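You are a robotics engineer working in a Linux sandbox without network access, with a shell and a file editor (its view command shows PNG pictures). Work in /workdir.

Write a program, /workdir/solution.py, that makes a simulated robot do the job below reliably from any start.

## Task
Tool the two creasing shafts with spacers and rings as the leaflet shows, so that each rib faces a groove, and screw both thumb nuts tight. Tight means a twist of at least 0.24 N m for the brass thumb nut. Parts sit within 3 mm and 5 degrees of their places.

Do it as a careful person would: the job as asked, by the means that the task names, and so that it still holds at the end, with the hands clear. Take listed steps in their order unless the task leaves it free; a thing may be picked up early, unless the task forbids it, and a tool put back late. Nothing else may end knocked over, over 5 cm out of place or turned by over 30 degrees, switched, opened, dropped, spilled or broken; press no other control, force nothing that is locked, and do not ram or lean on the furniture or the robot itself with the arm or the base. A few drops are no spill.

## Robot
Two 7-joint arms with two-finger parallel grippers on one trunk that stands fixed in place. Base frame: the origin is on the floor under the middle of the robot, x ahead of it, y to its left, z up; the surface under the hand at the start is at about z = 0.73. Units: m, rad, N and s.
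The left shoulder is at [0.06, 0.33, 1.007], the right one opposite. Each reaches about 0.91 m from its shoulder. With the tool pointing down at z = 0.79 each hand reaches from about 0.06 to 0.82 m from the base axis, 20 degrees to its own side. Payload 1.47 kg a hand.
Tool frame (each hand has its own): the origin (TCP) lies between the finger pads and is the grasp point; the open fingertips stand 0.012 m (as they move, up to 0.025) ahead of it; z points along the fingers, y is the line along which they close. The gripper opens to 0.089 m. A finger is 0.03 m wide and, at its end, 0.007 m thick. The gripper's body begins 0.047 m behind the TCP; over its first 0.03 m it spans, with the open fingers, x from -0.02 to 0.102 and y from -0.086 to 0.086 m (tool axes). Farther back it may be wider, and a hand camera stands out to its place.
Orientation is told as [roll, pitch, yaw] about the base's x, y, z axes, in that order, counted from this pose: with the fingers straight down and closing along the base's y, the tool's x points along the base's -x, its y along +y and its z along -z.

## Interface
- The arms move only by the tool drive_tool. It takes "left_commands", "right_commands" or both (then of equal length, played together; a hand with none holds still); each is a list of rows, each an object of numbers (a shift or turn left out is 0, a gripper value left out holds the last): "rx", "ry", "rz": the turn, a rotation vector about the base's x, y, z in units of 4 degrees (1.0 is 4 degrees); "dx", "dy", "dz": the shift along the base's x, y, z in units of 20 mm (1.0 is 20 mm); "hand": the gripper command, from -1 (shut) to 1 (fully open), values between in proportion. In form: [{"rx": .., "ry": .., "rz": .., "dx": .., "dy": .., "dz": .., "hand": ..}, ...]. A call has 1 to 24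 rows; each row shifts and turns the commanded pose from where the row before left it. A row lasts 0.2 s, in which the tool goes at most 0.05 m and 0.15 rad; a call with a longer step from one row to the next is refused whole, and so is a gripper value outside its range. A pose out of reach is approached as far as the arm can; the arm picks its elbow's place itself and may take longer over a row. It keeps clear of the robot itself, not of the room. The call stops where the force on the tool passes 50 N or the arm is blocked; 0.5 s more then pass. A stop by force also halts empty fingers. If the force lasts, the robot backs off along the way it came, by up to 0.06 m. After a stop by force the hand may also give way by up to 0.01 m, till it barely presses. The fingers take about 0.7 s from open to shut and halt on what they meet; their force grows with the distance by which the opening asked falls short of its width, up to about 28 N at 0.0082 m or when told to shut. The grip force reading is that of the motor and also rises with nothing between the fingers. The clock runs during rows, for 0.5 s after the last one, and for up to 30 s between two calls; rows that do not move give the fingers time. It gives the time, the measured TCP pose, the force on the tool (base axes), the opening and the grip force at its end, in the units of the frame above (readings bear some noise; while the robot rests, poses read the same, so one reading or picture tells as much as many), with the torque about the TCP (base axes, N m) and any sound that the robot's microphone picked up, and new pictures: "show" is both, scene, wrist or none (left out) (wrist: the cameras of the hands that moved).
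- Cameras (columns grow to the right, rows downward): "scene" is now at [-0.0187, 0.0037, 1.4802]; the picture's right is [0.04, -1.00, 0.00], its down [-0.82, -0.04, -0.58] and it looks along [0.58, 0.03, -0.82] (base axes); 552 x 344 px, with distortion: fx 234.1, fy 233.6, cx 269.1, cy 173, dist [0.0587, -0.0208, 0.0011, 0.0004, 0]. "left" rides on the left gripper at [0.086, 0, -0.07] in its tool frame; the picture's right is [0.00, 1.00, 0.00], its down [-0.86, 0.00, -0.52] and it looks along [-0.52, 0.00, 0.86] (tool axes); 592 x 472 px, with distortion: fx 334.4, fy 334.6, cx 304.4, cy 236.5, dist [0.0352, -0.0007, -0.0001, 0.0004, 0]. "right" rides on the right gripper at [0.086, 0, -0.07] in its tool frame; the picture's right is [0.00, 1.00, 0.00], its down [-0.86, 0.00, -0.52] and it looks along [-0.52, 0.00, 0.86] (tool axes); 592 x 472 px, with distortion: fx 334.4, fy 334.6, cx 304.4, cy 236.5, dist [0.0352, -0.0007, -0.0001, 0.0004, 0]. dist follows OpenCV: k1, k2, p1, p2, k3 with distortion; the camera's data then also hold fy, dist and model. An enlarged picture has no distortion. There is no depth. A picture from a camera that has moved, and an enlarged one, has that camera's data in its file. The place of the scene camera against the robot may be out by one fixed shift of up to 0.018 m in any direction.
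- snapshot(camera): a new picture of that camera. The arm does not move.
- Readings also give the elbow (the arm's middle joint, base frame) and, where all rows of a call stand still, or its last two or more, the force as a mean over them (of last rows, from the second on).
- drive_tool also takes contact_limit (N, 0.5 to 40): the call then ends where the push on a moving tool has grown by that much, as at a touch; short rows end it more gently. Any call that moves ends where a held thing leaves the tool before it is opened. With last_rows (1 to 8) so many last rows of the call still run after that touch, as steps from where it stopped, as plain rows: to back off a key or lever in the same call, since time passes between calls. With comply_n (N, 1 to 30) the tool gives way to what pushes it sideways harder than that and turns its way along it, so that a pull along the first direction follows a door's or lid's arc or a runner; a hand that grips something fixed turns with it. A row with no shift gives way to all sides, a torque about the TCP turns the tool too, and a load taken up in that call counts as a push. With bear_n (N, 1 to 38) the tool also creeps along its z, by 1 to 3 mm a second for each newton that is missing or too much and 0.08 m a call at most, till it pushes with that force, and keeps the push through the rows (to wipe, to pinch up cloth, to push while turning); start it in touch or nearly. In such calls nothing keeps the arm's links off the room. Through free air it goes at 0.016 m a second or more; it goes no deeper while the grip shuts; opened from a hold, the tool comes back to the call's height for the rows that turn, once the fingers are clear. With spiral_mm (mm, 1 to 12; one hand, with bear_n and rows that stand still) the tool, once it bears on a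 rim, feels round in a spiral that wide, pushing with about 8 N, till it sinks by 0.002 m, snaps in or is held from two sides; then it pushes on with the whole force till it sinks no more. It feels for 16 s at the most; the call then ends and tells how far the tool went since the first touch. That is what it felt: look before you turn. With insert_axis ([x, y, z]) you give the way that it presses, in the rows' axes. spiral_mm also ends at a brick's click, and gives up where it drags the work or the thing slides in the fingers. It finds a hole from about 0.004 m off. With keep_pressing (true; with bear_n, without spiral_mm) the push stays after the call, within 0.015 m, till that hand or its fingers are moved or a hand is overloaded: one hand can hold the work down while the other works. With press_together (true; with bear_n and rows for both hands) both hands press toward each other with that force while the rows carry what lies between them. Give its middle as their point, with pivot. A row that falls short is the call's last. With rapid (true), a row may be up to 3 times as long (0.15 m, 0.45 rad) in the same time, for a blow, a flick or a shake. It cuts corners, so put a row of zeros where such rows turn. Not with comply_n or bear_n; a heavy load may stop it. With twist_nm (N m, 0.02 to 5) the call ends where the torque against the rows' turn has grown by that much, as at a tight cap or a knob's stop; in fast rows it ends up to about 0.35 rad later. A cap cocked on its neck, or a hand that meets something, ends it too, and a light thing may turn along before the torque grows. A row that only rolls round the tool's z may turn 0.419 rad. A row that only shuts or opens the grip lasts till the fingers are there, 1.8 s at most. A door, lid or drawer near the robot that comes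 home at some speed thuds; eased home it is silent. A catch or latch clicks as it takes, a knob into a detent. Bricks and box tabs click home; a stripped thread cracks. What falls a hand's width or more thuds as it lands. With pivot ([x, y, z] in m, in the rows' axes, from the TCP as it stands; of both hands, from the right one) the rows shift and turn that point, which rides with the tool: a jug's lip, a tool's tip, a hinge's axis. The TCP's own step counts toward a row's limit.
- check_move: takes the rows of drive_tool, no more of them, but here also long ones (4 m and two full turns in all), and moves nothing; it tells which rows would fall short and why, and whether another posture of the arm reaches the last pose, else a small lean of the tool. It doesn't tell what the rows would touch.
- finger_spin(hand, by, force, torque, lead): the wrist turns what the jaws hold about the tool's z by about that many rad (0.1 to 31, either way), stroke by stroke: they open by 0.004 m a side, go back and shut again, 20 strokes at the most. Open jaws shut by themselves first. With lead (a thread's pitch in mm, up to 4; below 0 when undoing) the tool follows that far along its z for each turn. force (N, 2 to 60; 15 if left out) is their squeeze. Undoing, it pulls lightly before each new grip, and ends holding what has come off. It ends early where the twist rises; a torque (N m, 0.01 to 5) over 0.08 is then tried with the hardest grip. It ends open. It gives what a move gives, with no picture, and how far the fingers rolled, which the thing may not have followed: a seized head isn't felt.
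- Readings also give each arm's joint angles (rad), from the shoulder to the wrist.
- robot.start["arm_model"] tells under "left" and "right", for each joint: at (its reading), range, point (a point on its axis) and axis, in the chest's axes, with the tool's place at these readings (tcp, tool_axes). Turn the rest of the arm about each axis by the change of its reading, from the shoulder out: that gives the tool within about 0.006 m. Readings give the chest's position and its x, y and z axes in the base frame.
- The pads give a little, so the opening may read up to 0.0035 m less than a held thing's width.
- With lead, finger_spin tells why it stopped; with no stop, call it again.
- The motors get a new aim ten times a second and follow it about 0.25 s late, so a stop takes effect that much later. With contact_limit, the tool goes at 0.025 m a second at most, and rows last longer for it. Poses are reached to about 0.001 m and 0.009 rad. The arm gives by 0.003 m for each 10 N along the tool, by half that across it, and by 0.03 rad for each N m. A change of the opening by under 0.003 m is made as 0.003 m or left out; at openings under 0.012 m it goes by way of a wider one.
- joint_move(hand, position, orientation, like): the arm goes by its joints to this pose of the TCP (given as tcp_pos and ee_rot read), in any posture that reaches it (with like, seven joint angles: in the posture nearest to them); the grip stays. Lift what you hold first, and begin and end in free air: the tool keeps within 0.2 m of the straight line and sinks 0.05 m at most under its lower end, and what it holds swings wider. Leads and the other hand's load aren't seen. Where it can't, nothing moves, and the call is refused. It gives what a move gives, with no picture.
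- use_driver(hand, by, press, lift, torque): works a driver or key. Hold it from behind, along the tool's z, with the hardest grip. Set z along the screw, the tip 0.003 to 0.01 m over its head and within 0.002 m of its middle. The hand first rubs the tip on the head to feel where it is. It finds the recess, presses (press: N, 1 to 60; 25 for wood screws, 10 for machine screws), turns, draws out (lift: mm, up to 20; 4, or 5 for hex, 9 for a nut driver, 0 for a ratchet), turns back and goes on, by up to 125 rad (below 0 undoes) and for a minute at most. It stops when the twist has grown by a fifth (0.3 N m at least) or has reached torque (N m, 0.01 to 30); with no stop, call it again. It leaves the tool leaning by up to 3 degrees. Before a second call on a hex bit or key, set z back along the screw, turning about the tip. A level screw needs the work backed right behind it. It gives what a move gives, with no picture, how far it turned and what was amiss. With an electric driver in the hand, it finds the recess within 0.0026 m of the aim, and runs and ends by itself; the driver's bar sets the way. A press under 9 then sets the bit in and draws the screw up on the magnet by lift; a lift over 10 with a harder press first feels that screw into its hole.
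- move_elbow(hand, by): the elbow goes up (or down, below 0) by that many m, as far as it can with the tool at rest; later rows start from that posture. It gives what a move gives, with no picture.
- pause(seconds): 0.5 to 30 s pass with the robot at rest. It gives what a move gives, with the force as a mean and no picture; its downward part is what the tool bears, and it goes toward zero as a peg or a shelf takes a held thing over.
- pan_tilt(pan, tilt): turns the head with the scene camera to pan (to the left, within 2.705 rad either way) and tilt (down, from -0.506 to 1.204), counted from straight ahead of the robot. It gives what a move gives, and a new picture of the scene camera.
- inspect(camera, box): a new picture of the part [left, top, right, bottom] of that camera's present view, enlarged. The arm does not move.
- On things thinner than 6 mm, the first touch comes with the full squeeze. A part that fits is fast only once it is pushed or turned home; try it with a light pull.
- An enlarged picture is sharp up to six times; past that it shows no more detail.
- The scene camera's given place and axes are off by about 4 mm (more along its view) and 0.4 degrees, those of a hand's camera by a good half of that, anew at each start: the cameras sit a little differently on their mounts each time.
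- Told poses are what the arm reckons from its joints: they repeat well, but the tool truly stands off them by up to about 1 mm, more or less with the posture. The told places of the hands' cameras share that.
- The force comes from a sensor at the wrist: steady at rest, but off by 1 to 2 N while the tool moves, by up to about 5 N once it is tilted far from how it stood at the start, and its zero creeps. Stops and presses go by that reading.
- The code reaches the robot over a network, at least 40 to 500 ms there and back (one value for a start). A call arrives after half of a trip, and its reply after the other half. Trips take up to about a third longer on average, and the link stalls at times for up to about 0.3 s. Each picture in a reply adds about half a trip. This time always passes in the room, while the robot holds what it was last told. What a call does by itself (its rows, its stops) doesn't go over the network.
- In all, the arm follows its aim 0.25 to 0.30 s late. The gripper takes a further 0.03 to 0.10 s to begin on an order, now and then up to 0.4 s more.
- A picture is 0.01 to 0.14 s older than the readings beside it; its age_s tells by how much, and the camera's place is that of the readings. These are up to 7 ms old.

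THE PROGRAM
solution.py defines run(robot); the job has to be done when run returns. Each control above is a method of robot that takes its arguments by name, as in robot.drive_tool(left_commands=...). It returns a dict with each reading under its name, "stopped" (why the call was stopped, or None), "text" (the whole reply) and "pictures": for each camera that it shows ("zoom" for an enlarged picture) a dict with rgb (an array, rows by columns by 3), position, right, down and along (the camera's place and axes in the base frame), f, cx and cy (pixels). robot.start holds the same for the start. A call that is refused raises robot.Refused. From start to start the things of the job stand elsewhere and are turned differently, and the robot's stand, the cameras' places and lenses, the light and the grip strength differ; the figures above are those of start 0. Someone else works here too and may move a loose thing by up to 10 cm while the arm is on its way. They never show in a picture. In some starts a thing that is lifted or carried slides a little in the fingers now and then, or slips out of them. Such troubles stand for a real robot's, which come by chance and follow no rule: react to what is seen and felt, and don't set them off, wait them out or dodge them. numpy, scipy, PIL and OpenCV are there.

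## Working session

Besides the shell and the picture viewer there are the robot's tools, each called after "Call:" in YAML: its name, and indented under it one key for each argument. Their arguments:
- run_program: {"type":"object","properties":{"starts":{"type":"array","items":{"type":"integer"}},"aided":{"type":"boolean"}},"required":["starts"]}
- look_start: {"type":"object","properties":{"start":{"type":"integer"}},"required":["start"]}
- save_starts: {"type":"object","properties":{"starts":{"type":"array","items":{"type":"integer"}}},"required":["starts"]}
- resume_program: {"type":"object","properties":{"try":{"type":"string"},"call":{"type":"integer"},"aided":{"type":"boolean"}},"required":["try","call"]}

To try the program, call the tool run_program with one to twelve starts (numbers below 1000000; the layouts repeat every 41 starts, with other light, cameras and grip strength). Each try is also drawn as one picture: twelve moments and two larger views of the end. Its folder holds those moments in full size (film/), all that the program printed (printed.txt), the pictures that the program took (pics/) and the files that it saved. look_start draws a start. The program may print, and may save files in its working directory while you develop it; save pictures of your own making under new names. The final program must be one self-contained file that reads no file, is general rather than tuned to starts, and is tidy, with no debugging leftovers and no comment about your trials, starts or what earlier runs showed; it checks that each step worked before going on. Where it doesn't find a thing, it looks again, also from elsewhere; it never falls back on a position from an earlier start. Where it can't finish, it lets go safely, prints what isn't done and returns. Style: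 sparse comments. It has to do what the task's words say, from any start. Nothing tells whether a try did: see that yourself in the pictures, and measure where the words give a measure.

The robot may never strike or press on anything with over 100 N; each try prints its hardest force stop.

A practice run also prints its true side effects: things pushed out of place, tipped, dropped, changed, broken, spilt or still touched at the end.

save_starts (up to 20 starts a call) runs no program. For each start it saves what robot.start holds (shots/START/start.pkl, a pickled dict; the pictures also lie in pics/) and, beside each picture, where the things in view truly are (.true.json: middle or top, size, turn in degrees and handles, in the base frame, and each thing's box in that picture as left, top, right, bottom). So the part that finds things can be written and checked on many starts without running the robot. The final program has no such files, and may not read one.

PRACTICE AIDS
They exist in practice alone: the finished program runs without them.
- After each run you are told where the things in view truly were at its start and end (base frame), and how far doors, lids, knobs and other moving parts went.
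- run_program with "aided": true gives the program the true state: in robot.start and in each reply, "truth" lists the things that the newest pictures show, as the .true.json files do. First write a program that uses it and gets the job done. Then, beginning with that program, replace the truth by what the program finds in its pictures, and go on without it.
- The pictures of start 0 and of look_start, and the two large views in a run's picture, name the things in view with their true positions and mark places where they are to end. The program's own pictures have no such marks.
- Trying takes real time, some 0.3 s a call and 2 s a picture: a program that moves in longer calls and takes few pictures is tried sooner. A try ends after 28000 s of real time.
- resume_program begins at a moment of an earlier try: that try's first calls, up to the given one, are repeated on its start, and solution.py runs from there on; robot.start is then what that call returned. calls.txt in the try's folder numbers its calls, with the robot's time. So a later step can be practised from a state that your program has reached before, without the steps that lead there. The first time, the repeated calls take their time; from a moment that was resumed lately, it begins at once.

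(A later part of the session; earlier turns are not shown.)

```bash
cd /workdir && cat src/45_plan.py src/50_arm.py src/55_debug.py
```

```text
TILTS = (0.0, 0.06, 0.12, -0.12, 0.19, 0.27, -0.25, 0.38, -0.38, 0.5)
STEEPEST = 1.05
AZIMUTHS = np.linspace(0, 2 * np.pi, 32, endpoint=False)
# To the pads a ring is eight-sided: a grip between a corner and a side lets it snap round.
FACET_COSTS = np.tile([0.4, 2.5, 0.0, 2.5], 8)
HANDS = tuple(SIDES)
CLEAR, CARRY = 0.115, 0.222


class Move:
    """A part, the hand and hold that take it, and where it goes: onto the shaft or first to a spot of the mat."""

    def __init__(self, cost, part, hand, hold, take, give, spot=None, release=None):
        self.cost, self.part, self.hand, self.hold = cost, part, hand, hold
        self.take, self.give, self.spot, self.release = take, give, spot, release


def stance_costs(hand, tools, width, balls):
    """Cost of each azimuth, given rows of tool poses that must be reached, the lowest row first."""
    room = np.min([slack(hand, tool) for tool in tools], axis=0)
    costs = np.full(len(room), np.inf)
    able = room > 0.004
    if able.any():
        gap = clearance(hand, Pose(tools[0].p[able], tools[0].R[able]), width, balls)
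        crowding = np.select([gap > 0.002, gap > -0.002], [2 * ramp(gap, 0.012, 0.002), 20 - 2000 * gap], np.inf)
        costs[able] = crowding + ramp(room[able], 0.03, 0.004)
    return costs


def tilt_cost(tilt):
    return max(3 * tilt, -4 * tilt)


def table_costs(hand, hold, foot, azimuths, balls):
    low = hold.tool(foot, np.asarray(azimuths))
    return stance_costs(hand, [low, raised(low, foot[2] + CLEAR)], hold.kind.opening, balls)


def mat_costs(bench, part, foot, azimuths):
    """Costs by hand, tilt and azimuth of holding a part while it stands at a place of the table."""
    balls = bench.obstacles(foot, part)
    return np.array([[table_costs(hand, Hold(part.kind, tilt), foot, azimuths, balls) + tilt_cost(tilt)
                      for tilt in TILTS] for hand in HANDS])


def shaft_costs(bench, hand, hold, shaft, azimuths):
    tip, azimuths = bench.shaft(shaft, TIP), np.asarray(azimuths)
    low = hold.tool(hold.deepest(tip, bench.shaft(shaft, bench.stacks[shaft])[2]), azimuths)
    tools = [low, hold.tool(tip, azimuths), hold.hover(tip, azimuths)]
    costs = stance_costs(hand, tools, hold.kind.opening, bench.obstacles(tip, shaft))
    return costs + tilt_cost(hold.tilt) + 9 * (hold.tilt > 0.4)


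def best_by_turn(first, second):
    """For each turn of the part between two places, the least cost and its hand, tilt and first azimuth."""
    flat = np.stack([(first + np.roll(second, -k, axis=2)).ravel() for k in range(len(AZIMUTHS))])
    return flat.min(axis=1), np.column_stack(np.unravel_index(flat.argmin(axis=1), first.shape))


def plan_part(bench, part, shaft, effort, detour):
    """Ways for an upright part onto a shaft, either straight or by way of a spot of the mat."""
    keyed = part.kind.keyed
    azimuths = AZIMUTHS + keyed * part.pose.yaw
    offset = keyed * (bench.stand.yaw - part.pose.yaw)
    take = mat_costs(bench, part, part.foot, azimuths) + keyed * FACET_COSTS
    take += np.array([[effort(hand, azimuths)] for hand in HANDS])
    give = np.array([[shaft_costs(bench, hand, Hold(part.kind, tilt), shaft, azimuths + offset)
                      for tilt in TILTS] for hand in HANDS])
    turns = np.arange(len(AZIMUTHS))
    turning = 0.05 * np.abs(wrap(AZIMUTHS))
    legs = []
    if not detour:
        costs, ways = best_by_turn(take, give)
        legs.append((np.where(turns == 0, costs, np.inf) if keyed else costs + turning, ways, offset, None))
    for spot in bench.free_spots(part)[:14] if detour else ():
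        there = mat_costs(bench, part, spot, azimuths)
        costs, ways = best_by_turn(take - 0.7 * keyed * FACET_COSTS, there)
        onward = best_by_turn(there, give + keyed * FACET_COSTS)[0]
        legs.append((costs + turning + (onward[-turns] if keyed else onward.min()) + 2.5, ways, 0.0, spot))
    moves = []
    for costs, ways, offset, spot in legs:
        k = costs.argmin()
        h, t, a = ways[k]
        give_at = azimuths[a] + AZIMUTHS[k] + offset
        moves.append(Move(costs[k], part, HANDS[h], Hold(part.kind, TILTS[t]), azimuths[a], give_at, spot))
    return moves


def plan_release(bench, hand, hold, but=None):
    """The cost, spot and azimuth at which a hand best sets down what it holds."""
    options = [(np.inf, None, None)]
    for spot in bench.free_spots(but)[:30]:
        outward, distance = heading(spot - SHOULDERS[hand]), np.linalg.norm((spot - SHOULDERS[hand])[:2])
        steep = hold.tilt > 0.55
        if not steep or distance > 0.44:
            azimuths = outward + (np.zeros(1) if steep else span(1.5, 0.5))
            costs = table_costs(hand, hold, spot, azimuths, bench.obstacles(spot, but, 0.4))
            rank = 0.03 * len(options) + 10 * max(distance - 0.55, 0)
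            options.append((costs.min() + rank, spot, azimuths[costs.argmin()]))
    return min(options, key=lambda option: option[0])


def plan_righting(bench, part, effort):
    """Ways to set a toppled part on its foot, or an inverted one on its rim, by tilting the hand."""
    kind, lean = part.kind, part.pose.lean
    foot = np.r_[part.middle[:2], bench.floor(part)]
    height = part.middle[2] - foot[2]
    facing = heading(part.pose.R[:, 2])
    if part.flat:
        ways = [(azimuth, np.pi / 2, 0) for azimuth in AZIMUTHS[::2]]
    else:
        wrong = 0 if kind in (RED, GREEN, BLUE) else 5
        ways = [(facing, lean, wrong * part.inverted), (facing + np.pi, np.pi - lean, wrong * (not part.inverted))]
    azimuths, angles, extras = np.array(ways).T
    balls, aside, moves = bench.obstacles(foot, part), 0.004 * part.flat, []
    for hand in HANDS:
        options = []
        for tilt in (-0.52, *TILTS):
            depth = (height - 0.002 - abs((0.0155 + np.sign(tilt) * aside) * np.sin(tilt))) / np.cos(tilt)
            middle = np.array([aside, 0, fingertip(kind.width) - min(depth, 0.011)])
            hold = Hold.above(kind, tilt, middle, height)
            short = np.maximum(tilt + angles - STEEPEST, 0)
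            idle = short > (0.05 if part.flat else 0.65)
            costs = table_costs(hand, hold, foot, azimuths, balls) + effort(hand, azimuths) + extras
            costs += np.where(idle, 8 + tilt_cost(tilt), 2 * np.abs(short - 0.15 * (not part.flat)))
            k = costs.argmin()
            options.append((costs[k], hold, middle, azimuths[k], 0.0 if idle[k] else angles[k] - short[k], short[k]))
        cost, hold, middle, take, angle, short = min(options, key=lambda option: option[0])
        if angle:
            tilt = hold.tilt + angle
            corner = (0.0155 + aside) * abs(np.sin(tilt)) + (fingertip(kind.width) - middle[2]) * np.cos(tilt)
            release = Hold.above(kind, tilt, middle, max(kind.resting(np.pi / 2 if part.flat else short), corner))
        else:
            release = hold
        more, spot, give = plan_release(bench, hand, release, part)
        moves.append(Move(cost + more + 3, part, hand, hold, take, give, spot, release))
    return moves


def plan_move(bench, parts, shaft, busy, tool):
    """The best move for any of the parts; the busy hand is favoured, and so is its present stance."""
    def effort(hand, azimuths):
        return 0.08 * np.abs(wrap(azimuths - tool.yaw)) if hand == busy else np.full(len(azimuths), 0.8)

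    def rank(move):
        hemmed_in = min(move.part.distance(bench.shaft(name, 0)) for name in SHAFT_X) < 0.1
        return move.cost + 0.5 * move.part.distance(tool.p) - 6 * hemmed_in

    ready = [part for part in parts if part.flat and not part.inverted]
    moves = [move for part in parts if part not in ready for move in plan_righting(bench, part, effort)]
    for detour in (False, True):
        moves += [move for part in ready for move in plan_part(bench, part, shaft, effort, detour)]
        best = min(moves, key=rank)
        if best.cost < 4.0:
            break
    return best if np.isfinite(best.cost) else None


def plan_strokes(bench, shaft, busy):
    """The hand, hold, first azimuth and angle of the longest strokes that can be given to a nut."""
    seat = bench.shaft(shaft, bench.stacks[shaft])
    balls, options = bench.obstacles(seat, shaft), []
    for hand in HANDS:
        azimuths = heading(seat - SHOULDERS[hand]) + span(2.7, 0.1)
        for tilt in TILTS[:7]:
            hold = Hold(NUT, tilt)
            tools = [hold.tool(seat + height * UP, azimuths) for height in (0, 0.035)]
            free = stance_costs(hand, tools, NUT.opening, balls) < 2.0
            edges = np.flatnonzero(np.diff(np.r_[0, free, 0])).reshape(-1, 2)
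            for low, high in edges:
                merit = 0.1 * (high - low) - 4 * abs(tilt) + 0.7 * (hand == busy)
                if high - low > 7:
                    options.append((merit, hand, hold, azimuths[high - 1], 0.1 * (high - low - 1)))
    return max(options, key=lambda option: option[0])[1:] if options else None
class Unfinished(Exception):
    pass


class Lost(Exception):
    """The held part has left the fingers."""


def zoom(robot, camera, lens, pose, points, mount):
    """An enlarged view of the points from a camera at a pose."""
    pixels = lens.project(points, pose)
    low = np.clip(pixels.min(axis=0), 0, lens.size - 41)
    high = np.clip(pixels.max(axis=0), low + 40, lens.size - 1)
    return View(robot.inspect(camera=camera, box=[int(v) for v in (*low, *high)])["pictures"]["zoom"], mount)


def between(start, end, shift, angle):
    """Poses along the straight way from start to end, at most shift and angle apart."""
    rotvec = Rotation.from_matrix(end.R @ start.R.T).as_rotvec()
    count = int(max(1, np.ceil(np.linalg.norm(end.p - start.p) / shift), np.ceil(np.linalg.norm(rotvec) / angle)))
    return [Pose(start.p + s * (end.p - start.p), turn(s * rotvec) @ start.R) for s in np.arange(1, count + 1) / count]


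def angle_between(a, b):
    return Rotation.from_matrix(a.R @ b.R.T).magnitude()


class Arm:
    def __init__(self, robot, name):
        self.robot, self.name = robot, name
        self.hold = self.mount = self.cast = None
        self.read(robot.start)
        self.lens = View(robot.start["pictures"][name])
        self.eye = self.pose.inverse() * self.lens.told

    def read(self, reply):
        def get(key):
            return reply[f"{self.name}_{key}"]

        self.pose = Pose(get("tcp_pos"), Rotation.from_euler("xyz", get("ee_rot")).as_matrix() @ FINGERS_DOWN)
        self.width, self.joints = get("gripper_width"), np.array(get("joint angles"))
        self.force, self.torque = np.array(get("wrist_force")), np.array(get("wrist_torque"))
        self.stopped = reply["stopped"]
        self.time = reply["time_s"]  # dbg
        if self.stopped or "reach" in reply["text"]:  # dbg
            log("  stop", self.name, self.pose.p.round(4), self.force, self.torque, self.width, [l[:110] for l in reply["text"].split("\n") if not l.startswith(("left_", "right_", "chest", "head", "time", "left j", "right j"))])  # dbg
        if self.hold and self.width < self.hold.kind.width - 0.012:
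            self.hold = None
            raise Lost

    def drive(self, rows, **options):
        """Plays rows; says whether they ran through without a stop."""
        for first in range(0, len(rows), 24):
            self.read(self.robot.drive_tool(**{f"{self.name}_commands": rows[first:first + 24]}, **options))
            if self.stopped:
                return False
        return True

    def follow(self, poses, **options):
        rows = []
        for a, b in zip([self.pose] + poses, poses):
            step = np.r_[(b.p - a.p) / 0.02, Rotation.from_matrix(b.R @ a.R.T).as_rotvec(degrees=True) / 4]
            rows.append(dict(zip(("dx", "dy", "dz", "rx", "ry", "rz"), map(float, step))))
        return self.drive(rows, **options)

    def move(self, pose, shift=0.03):
        return self.follow(between(self.pose, pose, shift, 0.14))

    def feel(self, pose, limit, shift=0.02):
        """Goes slowly to a pose and stops at a touch; says whether the way was free."""
        return self.follow(between(self.pose, pose, shift, 0.05), contact_limit=limit)

    def settle(self, pose):
        for _ in range(3):
            self.move(pose)
            if np.linalg.norm(self.pose.p - pose.p) < 0.0005 and angle_between(self.pose, pose) < 0.006:
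                break

    def wind(self, axis, angle, step, **options):
        """Turns clockwise about the upright through a point and sinks with the thread; says whether it went freely."""
        angles = np.linspace(0, angle, 1 + int(np.ceil(angle / step)))[1:]
        start = Pose(-axis) * self.pose
        return self.follow([upright(axis - a * LEAD * UP, -a) * start for a in angles], **options)

    def twist(self, axis):
        """The torque on the tool about the upright through a point."""
        return float(self.torque[2] - np.cross(axis - self.pose.p, self.force)[2])

    def open(self, width):
        self.hold = None
        if abs(width - self.width) > 0.003:
            self.drive([{"hand": float(np.clip(2 * width / WIDEST - 1, -1, 1))}])

    def shut(self, kind):
        """Shuts the fingers; says whether they hold something as wide as the kind."""
        self.drive([{"hand": -1.0}])
        return -0.006 < self.width - kind.width < 0.004

    def within_reach(self, pose):
        """The pose, drawn in or pushed out from the shoulder as far as the arm needs."""
        outward = toward(heading(pose.p - SHOULDERS[self.name]))
        for _ in range(3):
            length = stretch(self.name, pose)
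            pose = Pose(pose.p + (np.clip(length, 0.2, UPPER_ARM + FOREARM - 0.003) - length) * outward, pose.R)
        return pose

    def rise(self, z):
        if self.pose.p[2] < z - 0.002:
            self.follow([self.within_reach(pose) if pose.p[2] > z - 0.1 else pose
                         for pose in between(self.pose, raised(self.pose, z), 0.03, 0.14)])

    def travel(self, goal):
        """Goes above everything to a pose, rolling the way round that the wrist allows."""
        goal, start = self.within_reach(goal), self.pose

        def roll(pose):
            return wrap(pose.yaw - heading(pose.p - SHOULDERS[self.name]))

        poses = []
        for s in np.linspace(0, 1, 301):
            p = start.p + s * (goal.p - start.p)
            azimuth = heading(p - SHOULDERS[self.name]) + (1 - s) * roll(start) + s * roll(goal)
            poses.append(self.within_reach(Pose(p, tool_axes(azimuth, (1 - s) * tilt_of(start) + s * tilt_of(goal)))))
        way = [start]
        for pose, after in zip(poses, poses[1:]):
            if np.linalg.norm(after.p - way[-1].p) > 0.04 or angle_between(after, way[-1]) > 0.145:
                way.append(pose)
        self.follow(way[1:] + [goal])
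        astray = np.linalg.norm(self.pose.p - goal.p) > 0.005 or angle_between(self.pose, goal) > 0.03
        if astray: log("  ASTRAY", self.name, self.time, self.joints.round(2), posture(self.name, goal).round(2), (self.pose.p - goal.p).round(3))  # dbg
        if astray or (not self.hold and np.abs(self.joints - posture(self.name, goal))[[2, 6]].max() > 0.5):
            self.repose(goal)

    def repose(self, pose):
        angles = Rotation.from_matrix(pose.R @ FINGERS_DOWN).as_euler("xyz")
        try:
            self.read(self.robot.joint_move(hand=self.name, position=pose.p.tolist(), orientation=angles.tolist(),
                                            like=posture(self.name, pose).tolist()))
        except self.robot.Refused as why:
            log("  refused", why)  # dbg
            self.move(pose)

    def rest(self):
        point = RESTS[self.name]
        return Pose(point, tool_axes(heading(point - SHOULDERS[self.name]) - 1.5 * SIDES[self.name], 0))

    def picture(self):
        return self.robot.snapshot(camera=self.name)["pictures"][self.name]

    def look(self, points):
        return zoom(self.robot, self.name, self.lens, self.pose * self.eye, points, self.mount)
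import pickle as _pk
_LOG = open("log.txt", "w") if __name__ != "lib" else None
def log(*words):
    print(*words, file=_LOG, flush=True)
def _plain(a):
    if isinstance(a, View): return ("view", a.told.p, a.c, a.camera.p, a.camera.R)
    if isinstance(a, Pose): return ("pose", a.p, a.R)
    if isinstance(a, Kind): return ("kind", a.name)
    return ("raw", a)
def _dumped(f, name):
    def g(*args):
        with open("dump.pkl", "ab") as o: _pk.dump((name, [_plain(a) for a in args if not callable(a) or isinstance(a, Pose)]), o)
        return f(*args)
    return g
if __name__ != "lib":
    for _n in ("measure_held", "measure_seated", "measure_tip", "measure_lying", "find_parts"):
        globals()[_n] = _dumped(globals()[_n], _n)

import io as _io, base64 as _b64, zlib as _zl
STATE = None
class Counted:
    def __init__(self, robot):
        self._r, self.n, self.Refused, self.start = robot, 0, robot.Refused, robot.start
        if STATE:
            pics = {c: self.snapshot(camera=c)["pictures"][c] for c in ("left", "right", "scene")}
            self.start = dict(self.pause(seconds=0.5)); self.start["pictures"] = pics
    def __getattr__(self, k):
        f = getattr(self._r, k)
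        def g(**a):
            self.n += 1
            self.last = f(**a)
            return self.last
        return g
class _P(_pk.Pickler):
    def persistent_id(self, o):
        if isinstance(o, Kind): return ("kind", o.name)
        if isinstance(o, Pose): return ("pose", o.p.tolist(), o.R.tolist())
        if isinstance(o, Part): return ("part", o.kind.name, o.pose.p.tolist(), o.pose.R.tolist(), o.inverted, o.support, o.merit)
class _U(_pk.Unpickler):
    def persistent_load(self, i):
        K = {k.name: k for k in KINDS}
        if i[0] == "kind": return K[i[1]]
        if i[0] == "pose": return Pose(i[1], i[2])
        p = Part(K[i[1]], Pose(i[2], i[3]), i[4], i[5]); p.merit = i[6]; return p
def checkpoint(job):
    b = dict(job.bench.__dict__); b["mat"] = b["mat"][::7]
    d = dict(bench=b, todo=job.todo, busy=job.busy, scene_mount=job.scene_mount, arms={n: (a.mount, a.cast) for n, a in job.arms.items()})
    o = _io.BytesIO(); _P(o).dump(d)
    name = "state_%02d_%d.txt" % (16 - len(job.todo), job.robot.n)
    log("checkpoint", name, job.todo[0][0].name, job.todo[0][1])
    with open("states.txt", "a") as f: f.write(name + " " + _b64.b64encode(_zl.compress(o.getvalue())).decode() + "\n")
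def resumed(job):
    if STATE:
        d = _U(_io.BytesIO(_zl.decompress(_b64.b64decode(STATE)))).load()
        job.bench.__dict__.update(d["bench"]); job.todo, job.busy, job.scene_mount = d["todo"], d["busy"], d["scene_mount"]
        for n, a in job.arms.items(): a.mount, a.cast = d["arms"][n]
        job.scene = View(job.robot.start["pictures"]["scene"], job.scene_mount)
    return job
```

```bash
cd /workdir && cat src/60_job.py; cat dev/lib.py dev/build.py dev/proxy.py dev/probe.sh
```

```text
# The leaflet's steps; None stands for the ring that belongs on the shaft.
STEPS = (RED, None, GREEN, None, BLUE, None, RED, NUT)
RINGS = {"rib": RIB, "groove": GROOVE}
HEAD_POSES = ((0.0, 0.92), (0.25, 0.8), (-0.25, 0.8), (0.0, 1.1))
# A nut's thread takes at MOUTH below the shaft's tip; it sinks by LEAD a radian and is down after about RUN radians.
MOUTH, RUN = 0.0095, 38.0
# The twist that is aimed at, and the least reading that is sure to be over 0.24 N m.
FIRM, TIGHT = 0.32, 0.28


class Job:
    def __init__(self, robot):
        self.robot, self.bench = robot, Bench()
        self.arms = {name: Arm(robot, name) for name in HANDS}
        self.busy = self.scene = self.scene_mount = None
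        self.todo = [(kind or RINGS[shaft], shaft) for step, kind in enumerate(STEPS)
                     for shaft in list(SHAFT_X)[::-1 if step % 2 else 1]]

    @property
    def carry(self):
        return self.bench.level + CARRY

    def park(self):
        if self.busy:
            arm, self.busy = self.arms[self.busy], None
            arm.rise(self.carry)
            arm.travel(arm.rest())

    def engage(self, hand):
        arm = self.arms[hand]
        if self.busy != hand:
            self.park()
            self.busy = hand
        if arm.mount is None:
            self.calibrate(arm)
        return arm

    def scene_zoom(self, points):
        return zoom(self.robot, "scene", self.scene, self.scene.camera, points, self.scene_mount)

    def find_stand(self):
        """Finds the leaflet and the stand with the head's camera; gives that camera's view of the stand."""
        self.park()
        bench = self.bench
        for pan, tilt in HEAD_POSES:
            self.overview = self.robot.pan_tilt(pan=pan, tilt=tilt)["pictures"]["scene"]
            self.scene = View(self.overview, self.scene_mount)
            leaflet = find_leaflet(self.scene, bench.level)
            rough = leaflet and spot_stand(self.scene, leaflet, bench.level)
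            if rough:
                view = self.scene_zoom(square(rough.p, 0.16, TIP))
                stand, support = measure_stand(view, rough, bench.stacks)
                log("stand", stand.p.round(4), np.degrees(stand.yaw).round(1), round(support, 2), "leaflet", leaflet.p.round(3))  # dbg
                if support > 0.45:
                    bench.leaflet, bench.stand = leaflet, upright(np.r_[stand.p[:2], bench.level + PLATE[2]], stand.yaw)
                    return stand
        raise Unfinished("the stand was not found")

    def calibrate(self, arm):
        """Fits the hand camera's mount and the stand's pose to pictures taken round the wrist."""
        bench, shoulder = self.bench, SHOULDERS[arm.name]
        for nearer in (0.02, 0.08, -0.03):
            azimuth = heading(bench.stand.p - shoulder)
            point = shoulder + min(np.linalg.norm((bench.stand.p - shoulder)[:2]) - nearer, 0.66) * toward(azimuth)
            pictures = []
            for roll in np.array([-2.4, -0.8, 0.8, 2.4]) * SIDES[arm.name]:
                arm.travel(raised(Pose(point, tool_axes(azimuth + roll, 0)), self.carry + 0.01))
                pictures.append(arm.picture())
            views = [View(picture) for picture in pictures]
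            rough = max((measure_stand(view, bench.stand, bench.stacks) for view in views), key=lambda r: r[1])[0]
            rough = upright(np.r_[rough.p[:2], bench.stand.p[2]], rough.yaw)
            mount, stand, support = calibrate(pictures, rough, bench.stacks)
            log("calibrated", arm.name, (mount * 1000).round(1), stand.p.round(4), np.degrees(stand.yaw).round(2), round(support, 2))  # dbg
            if support > 0.55:
                arm.mount, bench.stand = mount, stand
                arm.cast = np.median([mat_cast(view, bench.leaflet([-0.17, 0, 0]), (0.14, 0.3)) for view in views], axis=0)
                return
        raise Unfinished("the stand was not seen well from the hand")

    def survey(self):
        """Looks for loose parts with the head's camera."""
        self.park()
        bench = self.bench
        self.scene = View(self.robot.snapshot(camera="scene")["pictures"]["scene"], self.scene_mount)
        cast = bench.map_mat(self.scene)
        low, high = bench.mat.min(axis=0) - 0.05, bench.mat.max(axis=0) + 0.05
        high[0] = bench.leaflet.p[0] + 0.1
        half = (high - low)[:2] / [4, 6]
        found = []
        for middle in lattice(low[0] + half[0] * np.array([1, 3]), low[1] + half[1] * np.array([1, 3, 5]), [bench.level]):
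            found += bench.parts_in(self.scene_zoom(square(middle, half + 0.04, 0.03)), cast, middle, half + 0.012)
        bench.parts = distinct(found)
        log("survey", [(p.kind.name[:3], *p.foot[:2].round(3).tolist(), round(p.merit, 2)) for p in bench.parts])  # dbg

    def look_around(self, arm, point, half=0.1):
        found = self.bench.parts_in(arm.look(square(point, half + 0.025, 0.03)), arm.cast, point, (half, half))
        self.bench.note(found)
        log("  seen", [(p.kind.name[:3], *p.foot.round(4).tolist(), round(p.merit, 2), round(p.pose.lean, 2), round(np.degrees(p.pose.yaw)) if p.marked else "INV" * p.inverted) for p in found])  # dbg
        return found

    def search(self, kind):
        """Looks for a part of the kind from the head, then from the hands all over the mat."""
        self.survey()
        bench = self.bench
        low, high = bench.mat.min(axis=0), bench.mat.max(axis=0)
        xs = np.linspace(low[0] + 0.06, bench.leaflet.p[0] - 0.06, 2)
        places = [np.array([x, y, bench.level]) for x in xs for y in np.linspace(low[1] + 0.05, high[1] - 0.05, 5)]
        for point in sorted(places, key=lambda p: min(np.linalg.norm(p - s) for s in SHOULDERS.values())):
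            if bench.loose(kind):
                return
            arm = self.engage("left" if point[1] > 0 else "right")
            arm.travel(raised(Pose(point, tool_axes(heading(point - SHOULDERS[arm.name]), 0.3)), self.carry + 0.06))
            self.look_around(arm, point, 0.14)
        if not bench.loose(kind):
            raise Unfinished(f"no {kind.name} was found")

    def touch_mat(self, arm):
        """Feels the mat's height with shut fingers."""
        bench = self.bench
        probe = Part(RED, upright([0, 0, 0]))
        options = [(mat_costs(bench, probe, spot, AZIMUTHS)[HANDS.index(arm.name), 0], spot) for spot in bench.free_spots()[:12]]
        for costs, spot in sorted(options, key=lambda option: option[0].min())[:3]:
            tool = Pose(spot + (fingertip(0) + 0.02) * UP, tool_axes(AZIMUTHS[costs.argmin()], 0))
            arm.travel(raised(tool, self.carry))
            if not np.isfinite(costs.min()) or any(p.distance(spot) < 0.05 for p in self.look_around(arm, spot)):
                continue
            arm.open(0.0)
            touched = arm.feel(tool, 10) and not arm.feel(Pose(tool.p - 0.035 * UP, tool.R), 3, 0.002)
            level = arm.pose.p[2] - fingertip(arm.width)
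            arm.rise(self.carry)
            log("touch", spot.round(3), touched, level)  # dbg
            if touched and abs(level - bench.level) < 0.012:
                lift = (level - bench.level) * UP
                arm.mount = arm.mount - np.r_[arm.eye.R.T @ lift, 0, 0, 0]
                bench.level, bench.stand, bench.leaflet = level, Pose(lift) * bench.stand, Pose(lift) * bench.leaflet
                return

    def prepare(self):
        for arm in self.arms.values():
            arm.repose(arm.rest())
        seen = self.find_stand()
        bench = self.bench
        arm = self.engage("left" if bench.stand.p[1] > 0 else "right")
        self.scene_mount = np.r_[self.scene.told.R.T @ (bench.stand.p - seen.p), 0, 0, 0]
        bench.leaflet = find_leaflet(View(self.overview, self.scene_mount), bench.level) or bench.leaflet
        self.survey()
        self.touch_mat(self.engage(arm.name))

    def fetch(self, kind, shaft):
        """Picks up a part of the kind; gives the move that it is in, or None."""
        bench, seen = self.bench, []
        for _ in range(8):
            if not bench.loose(kind):
                self.search(kind)
            move = plan_move(bench, bench.loose(kind), shaft, self.busy, self.arms[self.busy or "left"].pose)
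            if move is None:
                self.survey()
                return None
            log("plan", kind.name, shaft, move.hand, move.part.foot.round(3), "tilt", move.hold.tilt, "az", round(move.take, 2), round(move.give, 2), "spot", move.spot, "release", move.release and round(move.release.tilt, 2), "cost", round(move.cost, 1))  # dbg
            arm = self.engage(move.hand)
            arm.open(kind.opening)
            below = np.r_[move.part.middle[:2], bench.level]
            arm.travel(raised(move.hold.tool(below, move.take), self.carry))
            bench.forget(move.part)
            if move.part in seen:
                taken = self.grasp(arm, move)
                arm.rise(self.carry)
                if taken:
                    return move
            seen = self.look_around(arm, below)
        return None

    def grasp(self, arm, move):
        """Goes down, looks at the part once more from close by and takes it; says whether it is held."""
        part, hold, kind = move.part, move.hold, move.part.kind
        floor = self.bench.floor(part)
        tool = hold.tool(np.r_[part.middle[:2], floor], move.take)
        arm.move(raised(tool, floor + CLEAR + 0.04))
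        if not arm.feel(Pose(tool.p + 0.05 * UP, tool.R), 10):
            return False
        again = measure_again(arm.look(square(part.middle - 0.02 * UP, 0.04, 0.04)), arm.cast, part)
        turned = wrap(again.pose.yaw - part.pose.yaw) if again.marked and again.flat else 0.0
        log("  close", ((again.foot - part.foot) * 1000).round(1), round(again.support, 2), round(again.pose.lean, 2), np.degrees(turned).round(1), again.inverted)  # dbg
        if again.support < 0.5 or again.inverted != part.inverted or abs(turned) > 0.15:
            return False
        move.give += turned * (move.spot is not None)
        tool = hold.tool(np.r_[again.middle[:2], floor], move.take + turned)
        arm.move(Pose(tool.p + 0.035 * UP, tool.R))
        if not arm.feel(tool, 5, 0.004) and arm.pose.p[2] > tool.p[2] + 0.004:
            return False
        if not arm.shut(kind):
            log("  empty", arm.width)  # dbg
            arm.open(kind.opening)
            return False
        foot = arm.pose.inverse()(np.r_[again.middle[:2], again.foot[2] if again.flat else floor])
        arm.hold = Hold(kind, hold.tilt, foot * [1, 0, 1], again.pose.yaw - arm.pose.yaw)
        log("  held", arm.width, (hold.foot * 1000).round(1), (foot * 1000).round(1))  # dbg
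        return True

    def put_down(self, arm, hold, spot, azimuth):
        """Sets the held part on a spot of the mat; says whether there was room."""
        tool = hold.tool(spot, azimuth)
        arm.travel(raised(tool, self.carry))
        arm.move(raised(tool, self.bench.level + CLEAR + 0.04))
        if arm.feel(Pose(tool.p + 0.02 * UP, tool.R), 6):
            arm.feel(Pose(tool.p - 0.005 * UP, tool.R), 3, 0.002)
        log("  put", round((arm.pose.p - tool.p)[2] * 1000, 1), arm.force)  # dbg
        room = arm.pose.p[2] < tool.p[2] + 0.008
        if room:
            arm.open(hold.kind.opening)
        arm.rise(self.carry)
        if hold.tilt > 0.55:
            arm.travel(raised(Hold(hold.kind, 0.0).tool(spot, azimuth), self.carry))
        self.look_around(arm, spot)
        return room

    def set_aside(self, arm):
        """Puts whatever the hand holds on a free spot."""
        for _ in range(5):
            if not arm.hold:
                return
            arm.rise(self.carry)
            spot, azimuth = plan_release(self.bench, arm.name, arm.hold)[1:]
            if spot is None:
                break
            self.bench.strays.add(arm.hold.kind)
            if not self.put_down(arm, arm.hold, spot, azimuth):
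                self.bench.avoid(spot)
        if arm.hold:
            raise Unfinished(f"there is no room to put the {arm.hold.kind.name} down")

    def pursue(self, arm, kind):
        """Looks for a part that has slipped out, under the hand first and then on the whole table."""
        bench = self.bench
        below = np.r_[arm.pose.p[:2], bench.level]
        known = len(bench.loose(kind))
        bench.strays.add(kind)
        arm.rise(self.carry)
        arm.open(kind.opening)
        self.look_around(arm, below, 0.13)
        if len(bench.loose(kind)) <= known:
            self.survey()

    def refind_stand(self, arm):
        """Looks for the stand again from the hand, for it may have been pushed."""
        bench = self.bench
        arm.rise(self.carry + 0.06)
        view = View(arm.picture(), arm.mount)
        for rough in (bench.stand, spot_stand(view, bench.leaflet, bench.level)):
            stand, support = measure_stand(view, rough, bench.stacks) if rough else (None, 0.0)
            log("  refind", stand and stand.p.round(4), stand and np.degrees(stand.yaw).round(1), support)  # dbg
            if support > 0.55:
                bench.stand = upright(np.r_[stand.p[:2], bench.stand.p[2]], stand.yaw)
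                return
        self.find_stand()

    def sight(self, arm, shaft, azimuth):
        """From above a shaft, measures its tip and how the part sits in the fingers; gives the tip or None."""
        bench, hold = self.bench, arm.hold
        tip = bench.shaft(shaft, TIP)
        arm.travel(hold.hover(tip, azimuth))
        expected = hold.part(arm.pose)
        view = arm.look(np.vstack([square(expected.p, 0.028, -hold.kind.height), square(tip, 0.015, -0.03)]))
        part = measure_held(view, arm.cast, hold.kind, Pose(expected.p, expected.R @ turn([0, 0, -hold.spin])))
        seen, support = measure_tip(view, Pose(bench.shaft(shaft, 0), bench.stand.R), bench.stacks[shaft])
        if part.support > 0.45:
            arm.hold = hold.seen_as(arm.pose, part)
        log("  sight", "part", round(part.support, 2), ((arm.hold.foot - hold.foot) * 1000).round(1), "tilt", round(arm.hold.tilt - hold.tilt, 3), "spin", np.degrees(wrap(arm.hold.spin - hold.spin)).round(1), part.marked, "tip", round(support, 2), ((seen - tip) * 1000).round(1), arm.width)  # dbg
        if support < 0.45 or np.linalg.norm(seen - tip) > 0.004:
            self.refind_stand(arm)
            return None
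        return seen if part.support > 0.45 and not part.inverted else None

    def thread(self, arm, shaft, azimuth):
        """Lowers the held part over a shaft, as far as the hand can follow; gives the shaft's tip if it went on."""
        bench, kind = self.bench, arm.hold.kind
        seat = bench.shaft(shaft, bench.stacks[shaft])[2]
        for attempt in range(3):
            tip = self.sight(arm, shaft, azimuth)
            hold, width = arm.hold, arm.width
            if kind.keyed:
                azimuth = bench.stand.yaw - hold.spin
            if not np.isfinite(shaft_costs(bench, arm.name, hold, shaft, [azimuth])[0]):
                break
            if tip is None:
                continue
            arm.move(hold.tool(tip + 0.012 * UP, azimuth))
            arm.settle(hold.tool(tip + (0.006 if kind is NUT else -0.01) * UP, azimuth))
            if kind is NUT:
                goal, enough = tip - (MOUTH + 0.002) * UP, tip[2] - 0.006
            else:
                goal, enough = hold.deepest(tip, seat + 0.0005), max(seat + 0.004, tip[2] - 0.036)
            arm.feel(hold.tool(goal, azimuth), 4 if kind is NUT else 10, 0.001 if kind is NUT else 0.003)
            if attempt and arm.pose(hold.foot)[2] > enough and kind is NUT:
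                arm.drive([{}] * 4, bear_n=6, spiral_mm=3, insert_axis=[0, 0, -1])
            foot = arm.pose(hold.foot)
            log("  thread", ((foot - goal) * 1000).round(1), "depth", round(1000 * (tip[2] - foot[2]), 1), arm.force, arm.torque, arm.width)  # dbg
            if foot[2] < enough and not (kind.keyed and abs(arm.width - width) > 0.001):
                return tip
            arm.feel(Pose(arm.pose.p + (tip[2] + 0.01 - foot[2]) * UP, arm.pose.R), 15, 0.006)
            arm.rise(self.carry)
        return None

    def on_shaft(self, arm, kind, top):
        """A part of the kind as seen from the hand near a place on a shaft, or None."""
        for roll in (0.0, 0.9, -0.9):
            if roll:
                outward = heading(top - SHOULDERS[arm.name])
                arm.travel(raised(Pose(top, tool_axes(outward + roll, 0.15)), self.carry))
            view = arm.look(square(top - 0.02 * UP, 0.032, 0.04))
            part = measure_seated(view, arm.cast, kind, Pose(top, self.bench.stand.R))
            log("  seated", kind.name, round(part.support, 2), round(part.merit, 2), ((part.pose.p - top) * 1000).round(1), np.degrees(wrap(part.pose.yaw - self.bench.stand.yaw)).round(1) if part.marked else "", arm.time)  # dbg
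            if part.support > 0.6 and part.merit > 0.2 and abs(part.pose.p[2] - top[2]) < 0.004:
                return part
            arm.rise(self.carry)
        return None

    def seated(self, arm, kind, shaft, tip):
        """Lets go and draws back; says whether the part is seen in its place on the shaft."""
        arm.open(kind.width + 0.012)
        arm.rise(self.carry - 0.02)
        arm.move(arm.within_reach(Pose(arm.pose.p + 0.035 * toward(arm.pose.yaw), arm.pose.R)))
        foot = TIP - MOUTH if kind is NUT else self.bench.stacks[shaft]
        part = self.on_shaft(arm, kind, tip + (foot + kind.height - TIP) * UP)
        arm.rise(self.carry)
        return part is not None

    def add(self, kind, shaft):
        """Puts a part of the kind on a shaft."""
        bench = self.bench
        for _ in range(24):
            try:
                move = self.fetch(kind, shaft)
                if move is None:
                    continue
                arm = self.arms[move.hand]
                if move.spot is not None:
                    self.put_down(arm, move.release or arm.hold, move.spot, move.give)
                else:
                    tip = self.thread(arm, shaft, move.give)
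                    if tip is not None and self.seated(arm, kind, shaft, tip):
                        return
                    if tip is not None:
                        raise Unfinished(f"the {kind.name} is not seen in its place")
                self.set_aside(arm)
            except Lost:
                log("LOST")  # dbg
                arm, tip = self.arms[self.busy], bench.shaft(shaft, TIP)
                if np.linalg.norm((arm.pose.p - tip)[:2]) < 0.03 and self.seated(arm, kind, shaft, tip):
                    return
                self.pursue(arm, kind)
        raise Unfinished(f"the {kind.name} could not be put on")

    def tighten(self, arm, axis, room, idle):
        """Turns on in small steps; gives the highest twist that the nut bore."""
        peak = 0.0
        for _ in range(int(min(room, 0.7) / 0.015)):
            arm.wind(axis, 0.015, 0.015)
            peak = max(peak, arm.twist(axis) - idle)
            log("    tighten", round(arm.twist(axis) - idle, 3), round(arm.pose.yaw, 3), arm.force, arm.width)  # dbg
            if peak > FIRM:
                break
        return peak

    def screw(self, shaft):
        """Runs the nut on a shaft down in strokes and tightens it."""
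        bench = self.bench
        plan = plan_strokes(bench, shaft, self.busy)
        if plan is None:
            raise Unfinished(f"no hand can turn the nut on the {shaft} shaft")
        hand, hold, first, stroke = plan
        log("strokes", hand, hold.tilt, round(first, 2), round(stroke, 2))  # dbg
        arm = self.engage(hand)
        seat, foot = bench.shaft(shaft, bench.stacks[shaft]), bench.shaft(shaft, TIP - MOUTH)
        arm.open(NUT.opening)
        arm.travel(raised(hold.tool(foot, first), self.carry))
        arm.move(hold.tool(foot + 0.035 * UP, first))
        nut = self.on_shaft(arm, NUT, foot + NUT.height * UP)
        if nut is None:
            raise Unfinished(f"the nut is not seen on the {shaft} shaft")
        foot[:2] = nut.pose.p[:2]
        arm.travel(hold.tool(foot + 0.035 * UP, first))
        arm.feel(hold.tool(foot, first), 8, 0.005)

        def gone():
            return (first - arm.pose.yaw + 0.3) % (2 * np.pi) - 0.3

        turned = twist = 0.0
        while twist < TIGHT:
            if turned > 1.6 * RUN:
                raise Unfinished(f"the nut on the {shaft} shaft does not get tight")
            arm.settle(hold.tool(foot, first))
            idle = arm.twist(foot)
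            tare = arm.force  # dbg
            if not arm.shut(NUT):
                raise Unfinished(f"the nut on the {shaft} shaft could not be gripped")
            log("  grip", (arm.force - tare).round(1), arm.width)  # dbg
            brisk = np.clip(RUN - 5 - turned, 0, stroke)
            if not (arm.wind(foot, brisk, 0.14, twist_nm=0.13) and arm.wind(foot, stroke - brisk, 0.05, twist_nm=0.13)):
                twist = self.tighten(arm, foot, stroke - gone(), idle)
            angle = gone()
            turned += max(angle, 1.0)
            foot[2] = max(foot[2] - angle * LEAD, seat[2])
            log("  turned", round(turned, 1), round(1000 * (foot[2] - seat[2]), 1), round(arm.twist(foot) - idle, 3), (arm.force - tare).round(1), arm.time)  # dbg
            arm.open(NUT.width + 0.011)
            if twist < TIGHT:
                back = np.linspace(first - angle, first, 2 + int(abs(angle) / 0.4))[1:]
                arm.follow([hold.tool(foot, azimuth) for azimuth in back], rapid=True)
        arm.move(Pose(arm.pose.p + 0.035 * UP, arm.pose.R))
        seen = self.on_shaft(arm, NUT, np.r_[foot[:2], seat[2] + NUT.height])
        arm.rise(self.carry)
        if seen is None:
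            raise Unfinished(f"the nut on the {shaft} shaft is tight but not down on the spacer")

    def work(self):
        if self.bench.stand is None:  # dbg
            self.prepare()  # dbg
        # final: self.prepare()
        while self.todo:
            checkpoint(self)  # dbg
            kind, shaft = self.todo[0]
            self.add(kind, shaft)
            if kind is NUT:
                self.screw(shaft)
            self.bench.stacks[shaft] += kind.height
            self.todo.pop(0)

    def withdraw(self):
        """Lets go of what is held and takes the hands away."""
        if self.busy:
            arm = self.arms[self.busy]
            try:
                self.set_aside(arm)
            except (Lost, Unfinished) as why:
                print("While letting go:", str(why) or "the part slipped out")
            if not arm.hold and arm.width < NUT.opening:
                arm.open(NUT.opening)
        self.park()


def run(robot):
    robot = Counted(robot)  # dbg
    job = Job(robot)
    job = resumed(job)  # dbg
    try:
        job.work()
        print("Both shafts are tooled and both nuts are tight.")
    except (Unfinished, robot.Refused) as why:
        print(f"Stopped: {why}. Not done:", ", ".join(f"{kind.name} on the {shaft} shaft" for kind, shaft in job.todo))
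    job.withdraw()
import glob,pickle,json,os,cv2,numpy as np
for _f in sorted(glob.glob('/workdir/src/*.py')):
    exec(compile(open(_f).read(),_f,'exec'),globals())
from mont import mont
from lay import truth
def load(path):
    if os.path.exists(path+'.pkl'): return pickle.load(open(path+'.pkl','rb'))
    d=json.load(open(path+'.json')); d['rgb']=cv2.imread(path+'.png')[:,:,::-1].copy(); return d
def draw(view,items,k=2):
    im=cv2.resize(np.clip(view.rgb,0,255).astype(np.uint8)[:,:,::-1],None,fx=k,fy=k,interpolation=cv2.INTER_CUBIC)
    for pts,col in items:
        uv=view.project(pts) if pts.shape[-1]==3 else pts
        for u,v in uv:
            if abs(u)<5000 and abs(v)<5000: cv2.circle(im,(int(round((u+0.5)*k-0.5)),int(round((v+0.5)*k-0.5))),1,col,-1)
    return im
def rect(view,pose,half,res,z=0.0):
    g=np.arange(-half,half+1e-9,res); X,Y=np.meshgrid(g,-g)
    return view.sample(view.project(pose(np.stack([X,Y,0*X+z],-1))),view.rgb).clip(0,255).astype(np.uint8)[:,:,::-1].copy()
def grid(im,half,res,step=0.005):
    n=im.shape[0]
    for v in np.arange(-int(half/step),int(half/step)+1)*step:
        i=min(n-1,int(round((v+half)/res))); c=(0,255,255) if abs(v)<1e-9 else (255,0,255)
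        im[i,::4]=c; im[::4,i]=c
    return im

def dumps(run,name=None):
    run=run if os.path.exists(run) else '/workdir/runs/'+run
    pics=[(f[:-5],json.load(open(f))) for f in sorted(glob.glob(run+'/pics/*.json')) if not f.endswith('true.json')]
    out=[]
    with open(run+'/dump.pkl','rb') as f:
        while True:
            try: n,args=pickle.load(f)
            except EOFError: break
            if name and n!=name: continue
            out.append((n,args))
    def full(a):
        if a[0]=='view':
            p=min(pics,key=lambda q:np.abs(np.array(q[1]['position'])-a[1]).sum()*1000+abs(q[1]['cx']-a[2][0])+abs(q[1]['cy']-a[2][1]))[0]
            v=View(load(p)); v.camera=Pose(a[3],a[4]); v.file=p; return v
        if a[0]=='pose': return Pose(a[1],a[2])
        if a[0]=='kind': return [k for k in KINDS if k.name==a[1]][0]
        return a[1]
    for n,args in out: yield n,[full(a) for a in args]
def outline_of(view,part,**k):
    return part.pose(part_shape(part.kind,part.marked,**k)(part.pose.inverse()(view.camera.p))[:,:3])
import glob,sys,re
parts=[open(f).read().strip('\n') for f in sorted(glob.glob('/workdir/src/*.py')) if not ('final' in sys.argv and 'debug' in f)]
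s='\n\n\n'.join(parts)+'\n'
if 'final' in sys.argv:
    s='\n'.join(l for l in s.split('\n') if not l.rstrip().endswith('# dbg'))
    s=s.replace('# final: ','')
    s=re.sub(r'\n{4,}','\n\n\n',s)
if 'state' in sys.argv:
    i=sys.argv.index('state'); run,step=sys.argv[i+1],int(sys.argv[i+2])
    name,blob=[l.split() for l in open(f'/workdir/runs/{run}/states.txt') if l.startswith('state_%02d_'%step)][0]
    s=s.replace('STATE = None','STATE = %r'%blob); print(name)
compile(s,'solution.py','exec')
open('/workdir/solution.py','w').write(s); print(len(s.split('\n')),'lines')
class Proxy:
    def __init__(self, robot):
        self._r = robot
        pics = {}
        for c in ("left", "right", "scene"):
            r = robot.snapshot(camera=c); pics[c] = r["pictures"][c]
        self.start = dict(robot.pause(seconds=0.5)); self.start["pictures"] = pics
    def __getattr__(self, k): return getattr(self._r, k)
def true_things(reply, name, near=None):
    T = reply.get("truth") or []
    if isinstance(T, dict): T = T.get("things", sum([v["things"] if isinstance(v, dict) else v for v in T.values()], []))
    T = [t for t in T if name in t["name"]]
    if near is not None: T = [t for t in T if np.linalg.norm(np.array(t["centre"][:2]) - near[:2]) < 0.03]
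    return [(t["centre"], t["yaw"], t["tilt"]) for t in T]
#!/bin/bash
# build src without its run(), append the probe from stdin
python3 /workdir/dev/build.py "$@"
python3 - <<'P'
s=open('/workdir/solution.py').read()
open('/workdir/solution.py','w').write(s[:s.index('\ndef run(robot):')]+'\n')
P
cat >> /workdir/solution.py
```

```bash
cd /workdir && python3 dev/build.py
```

```text
1697 lines
```

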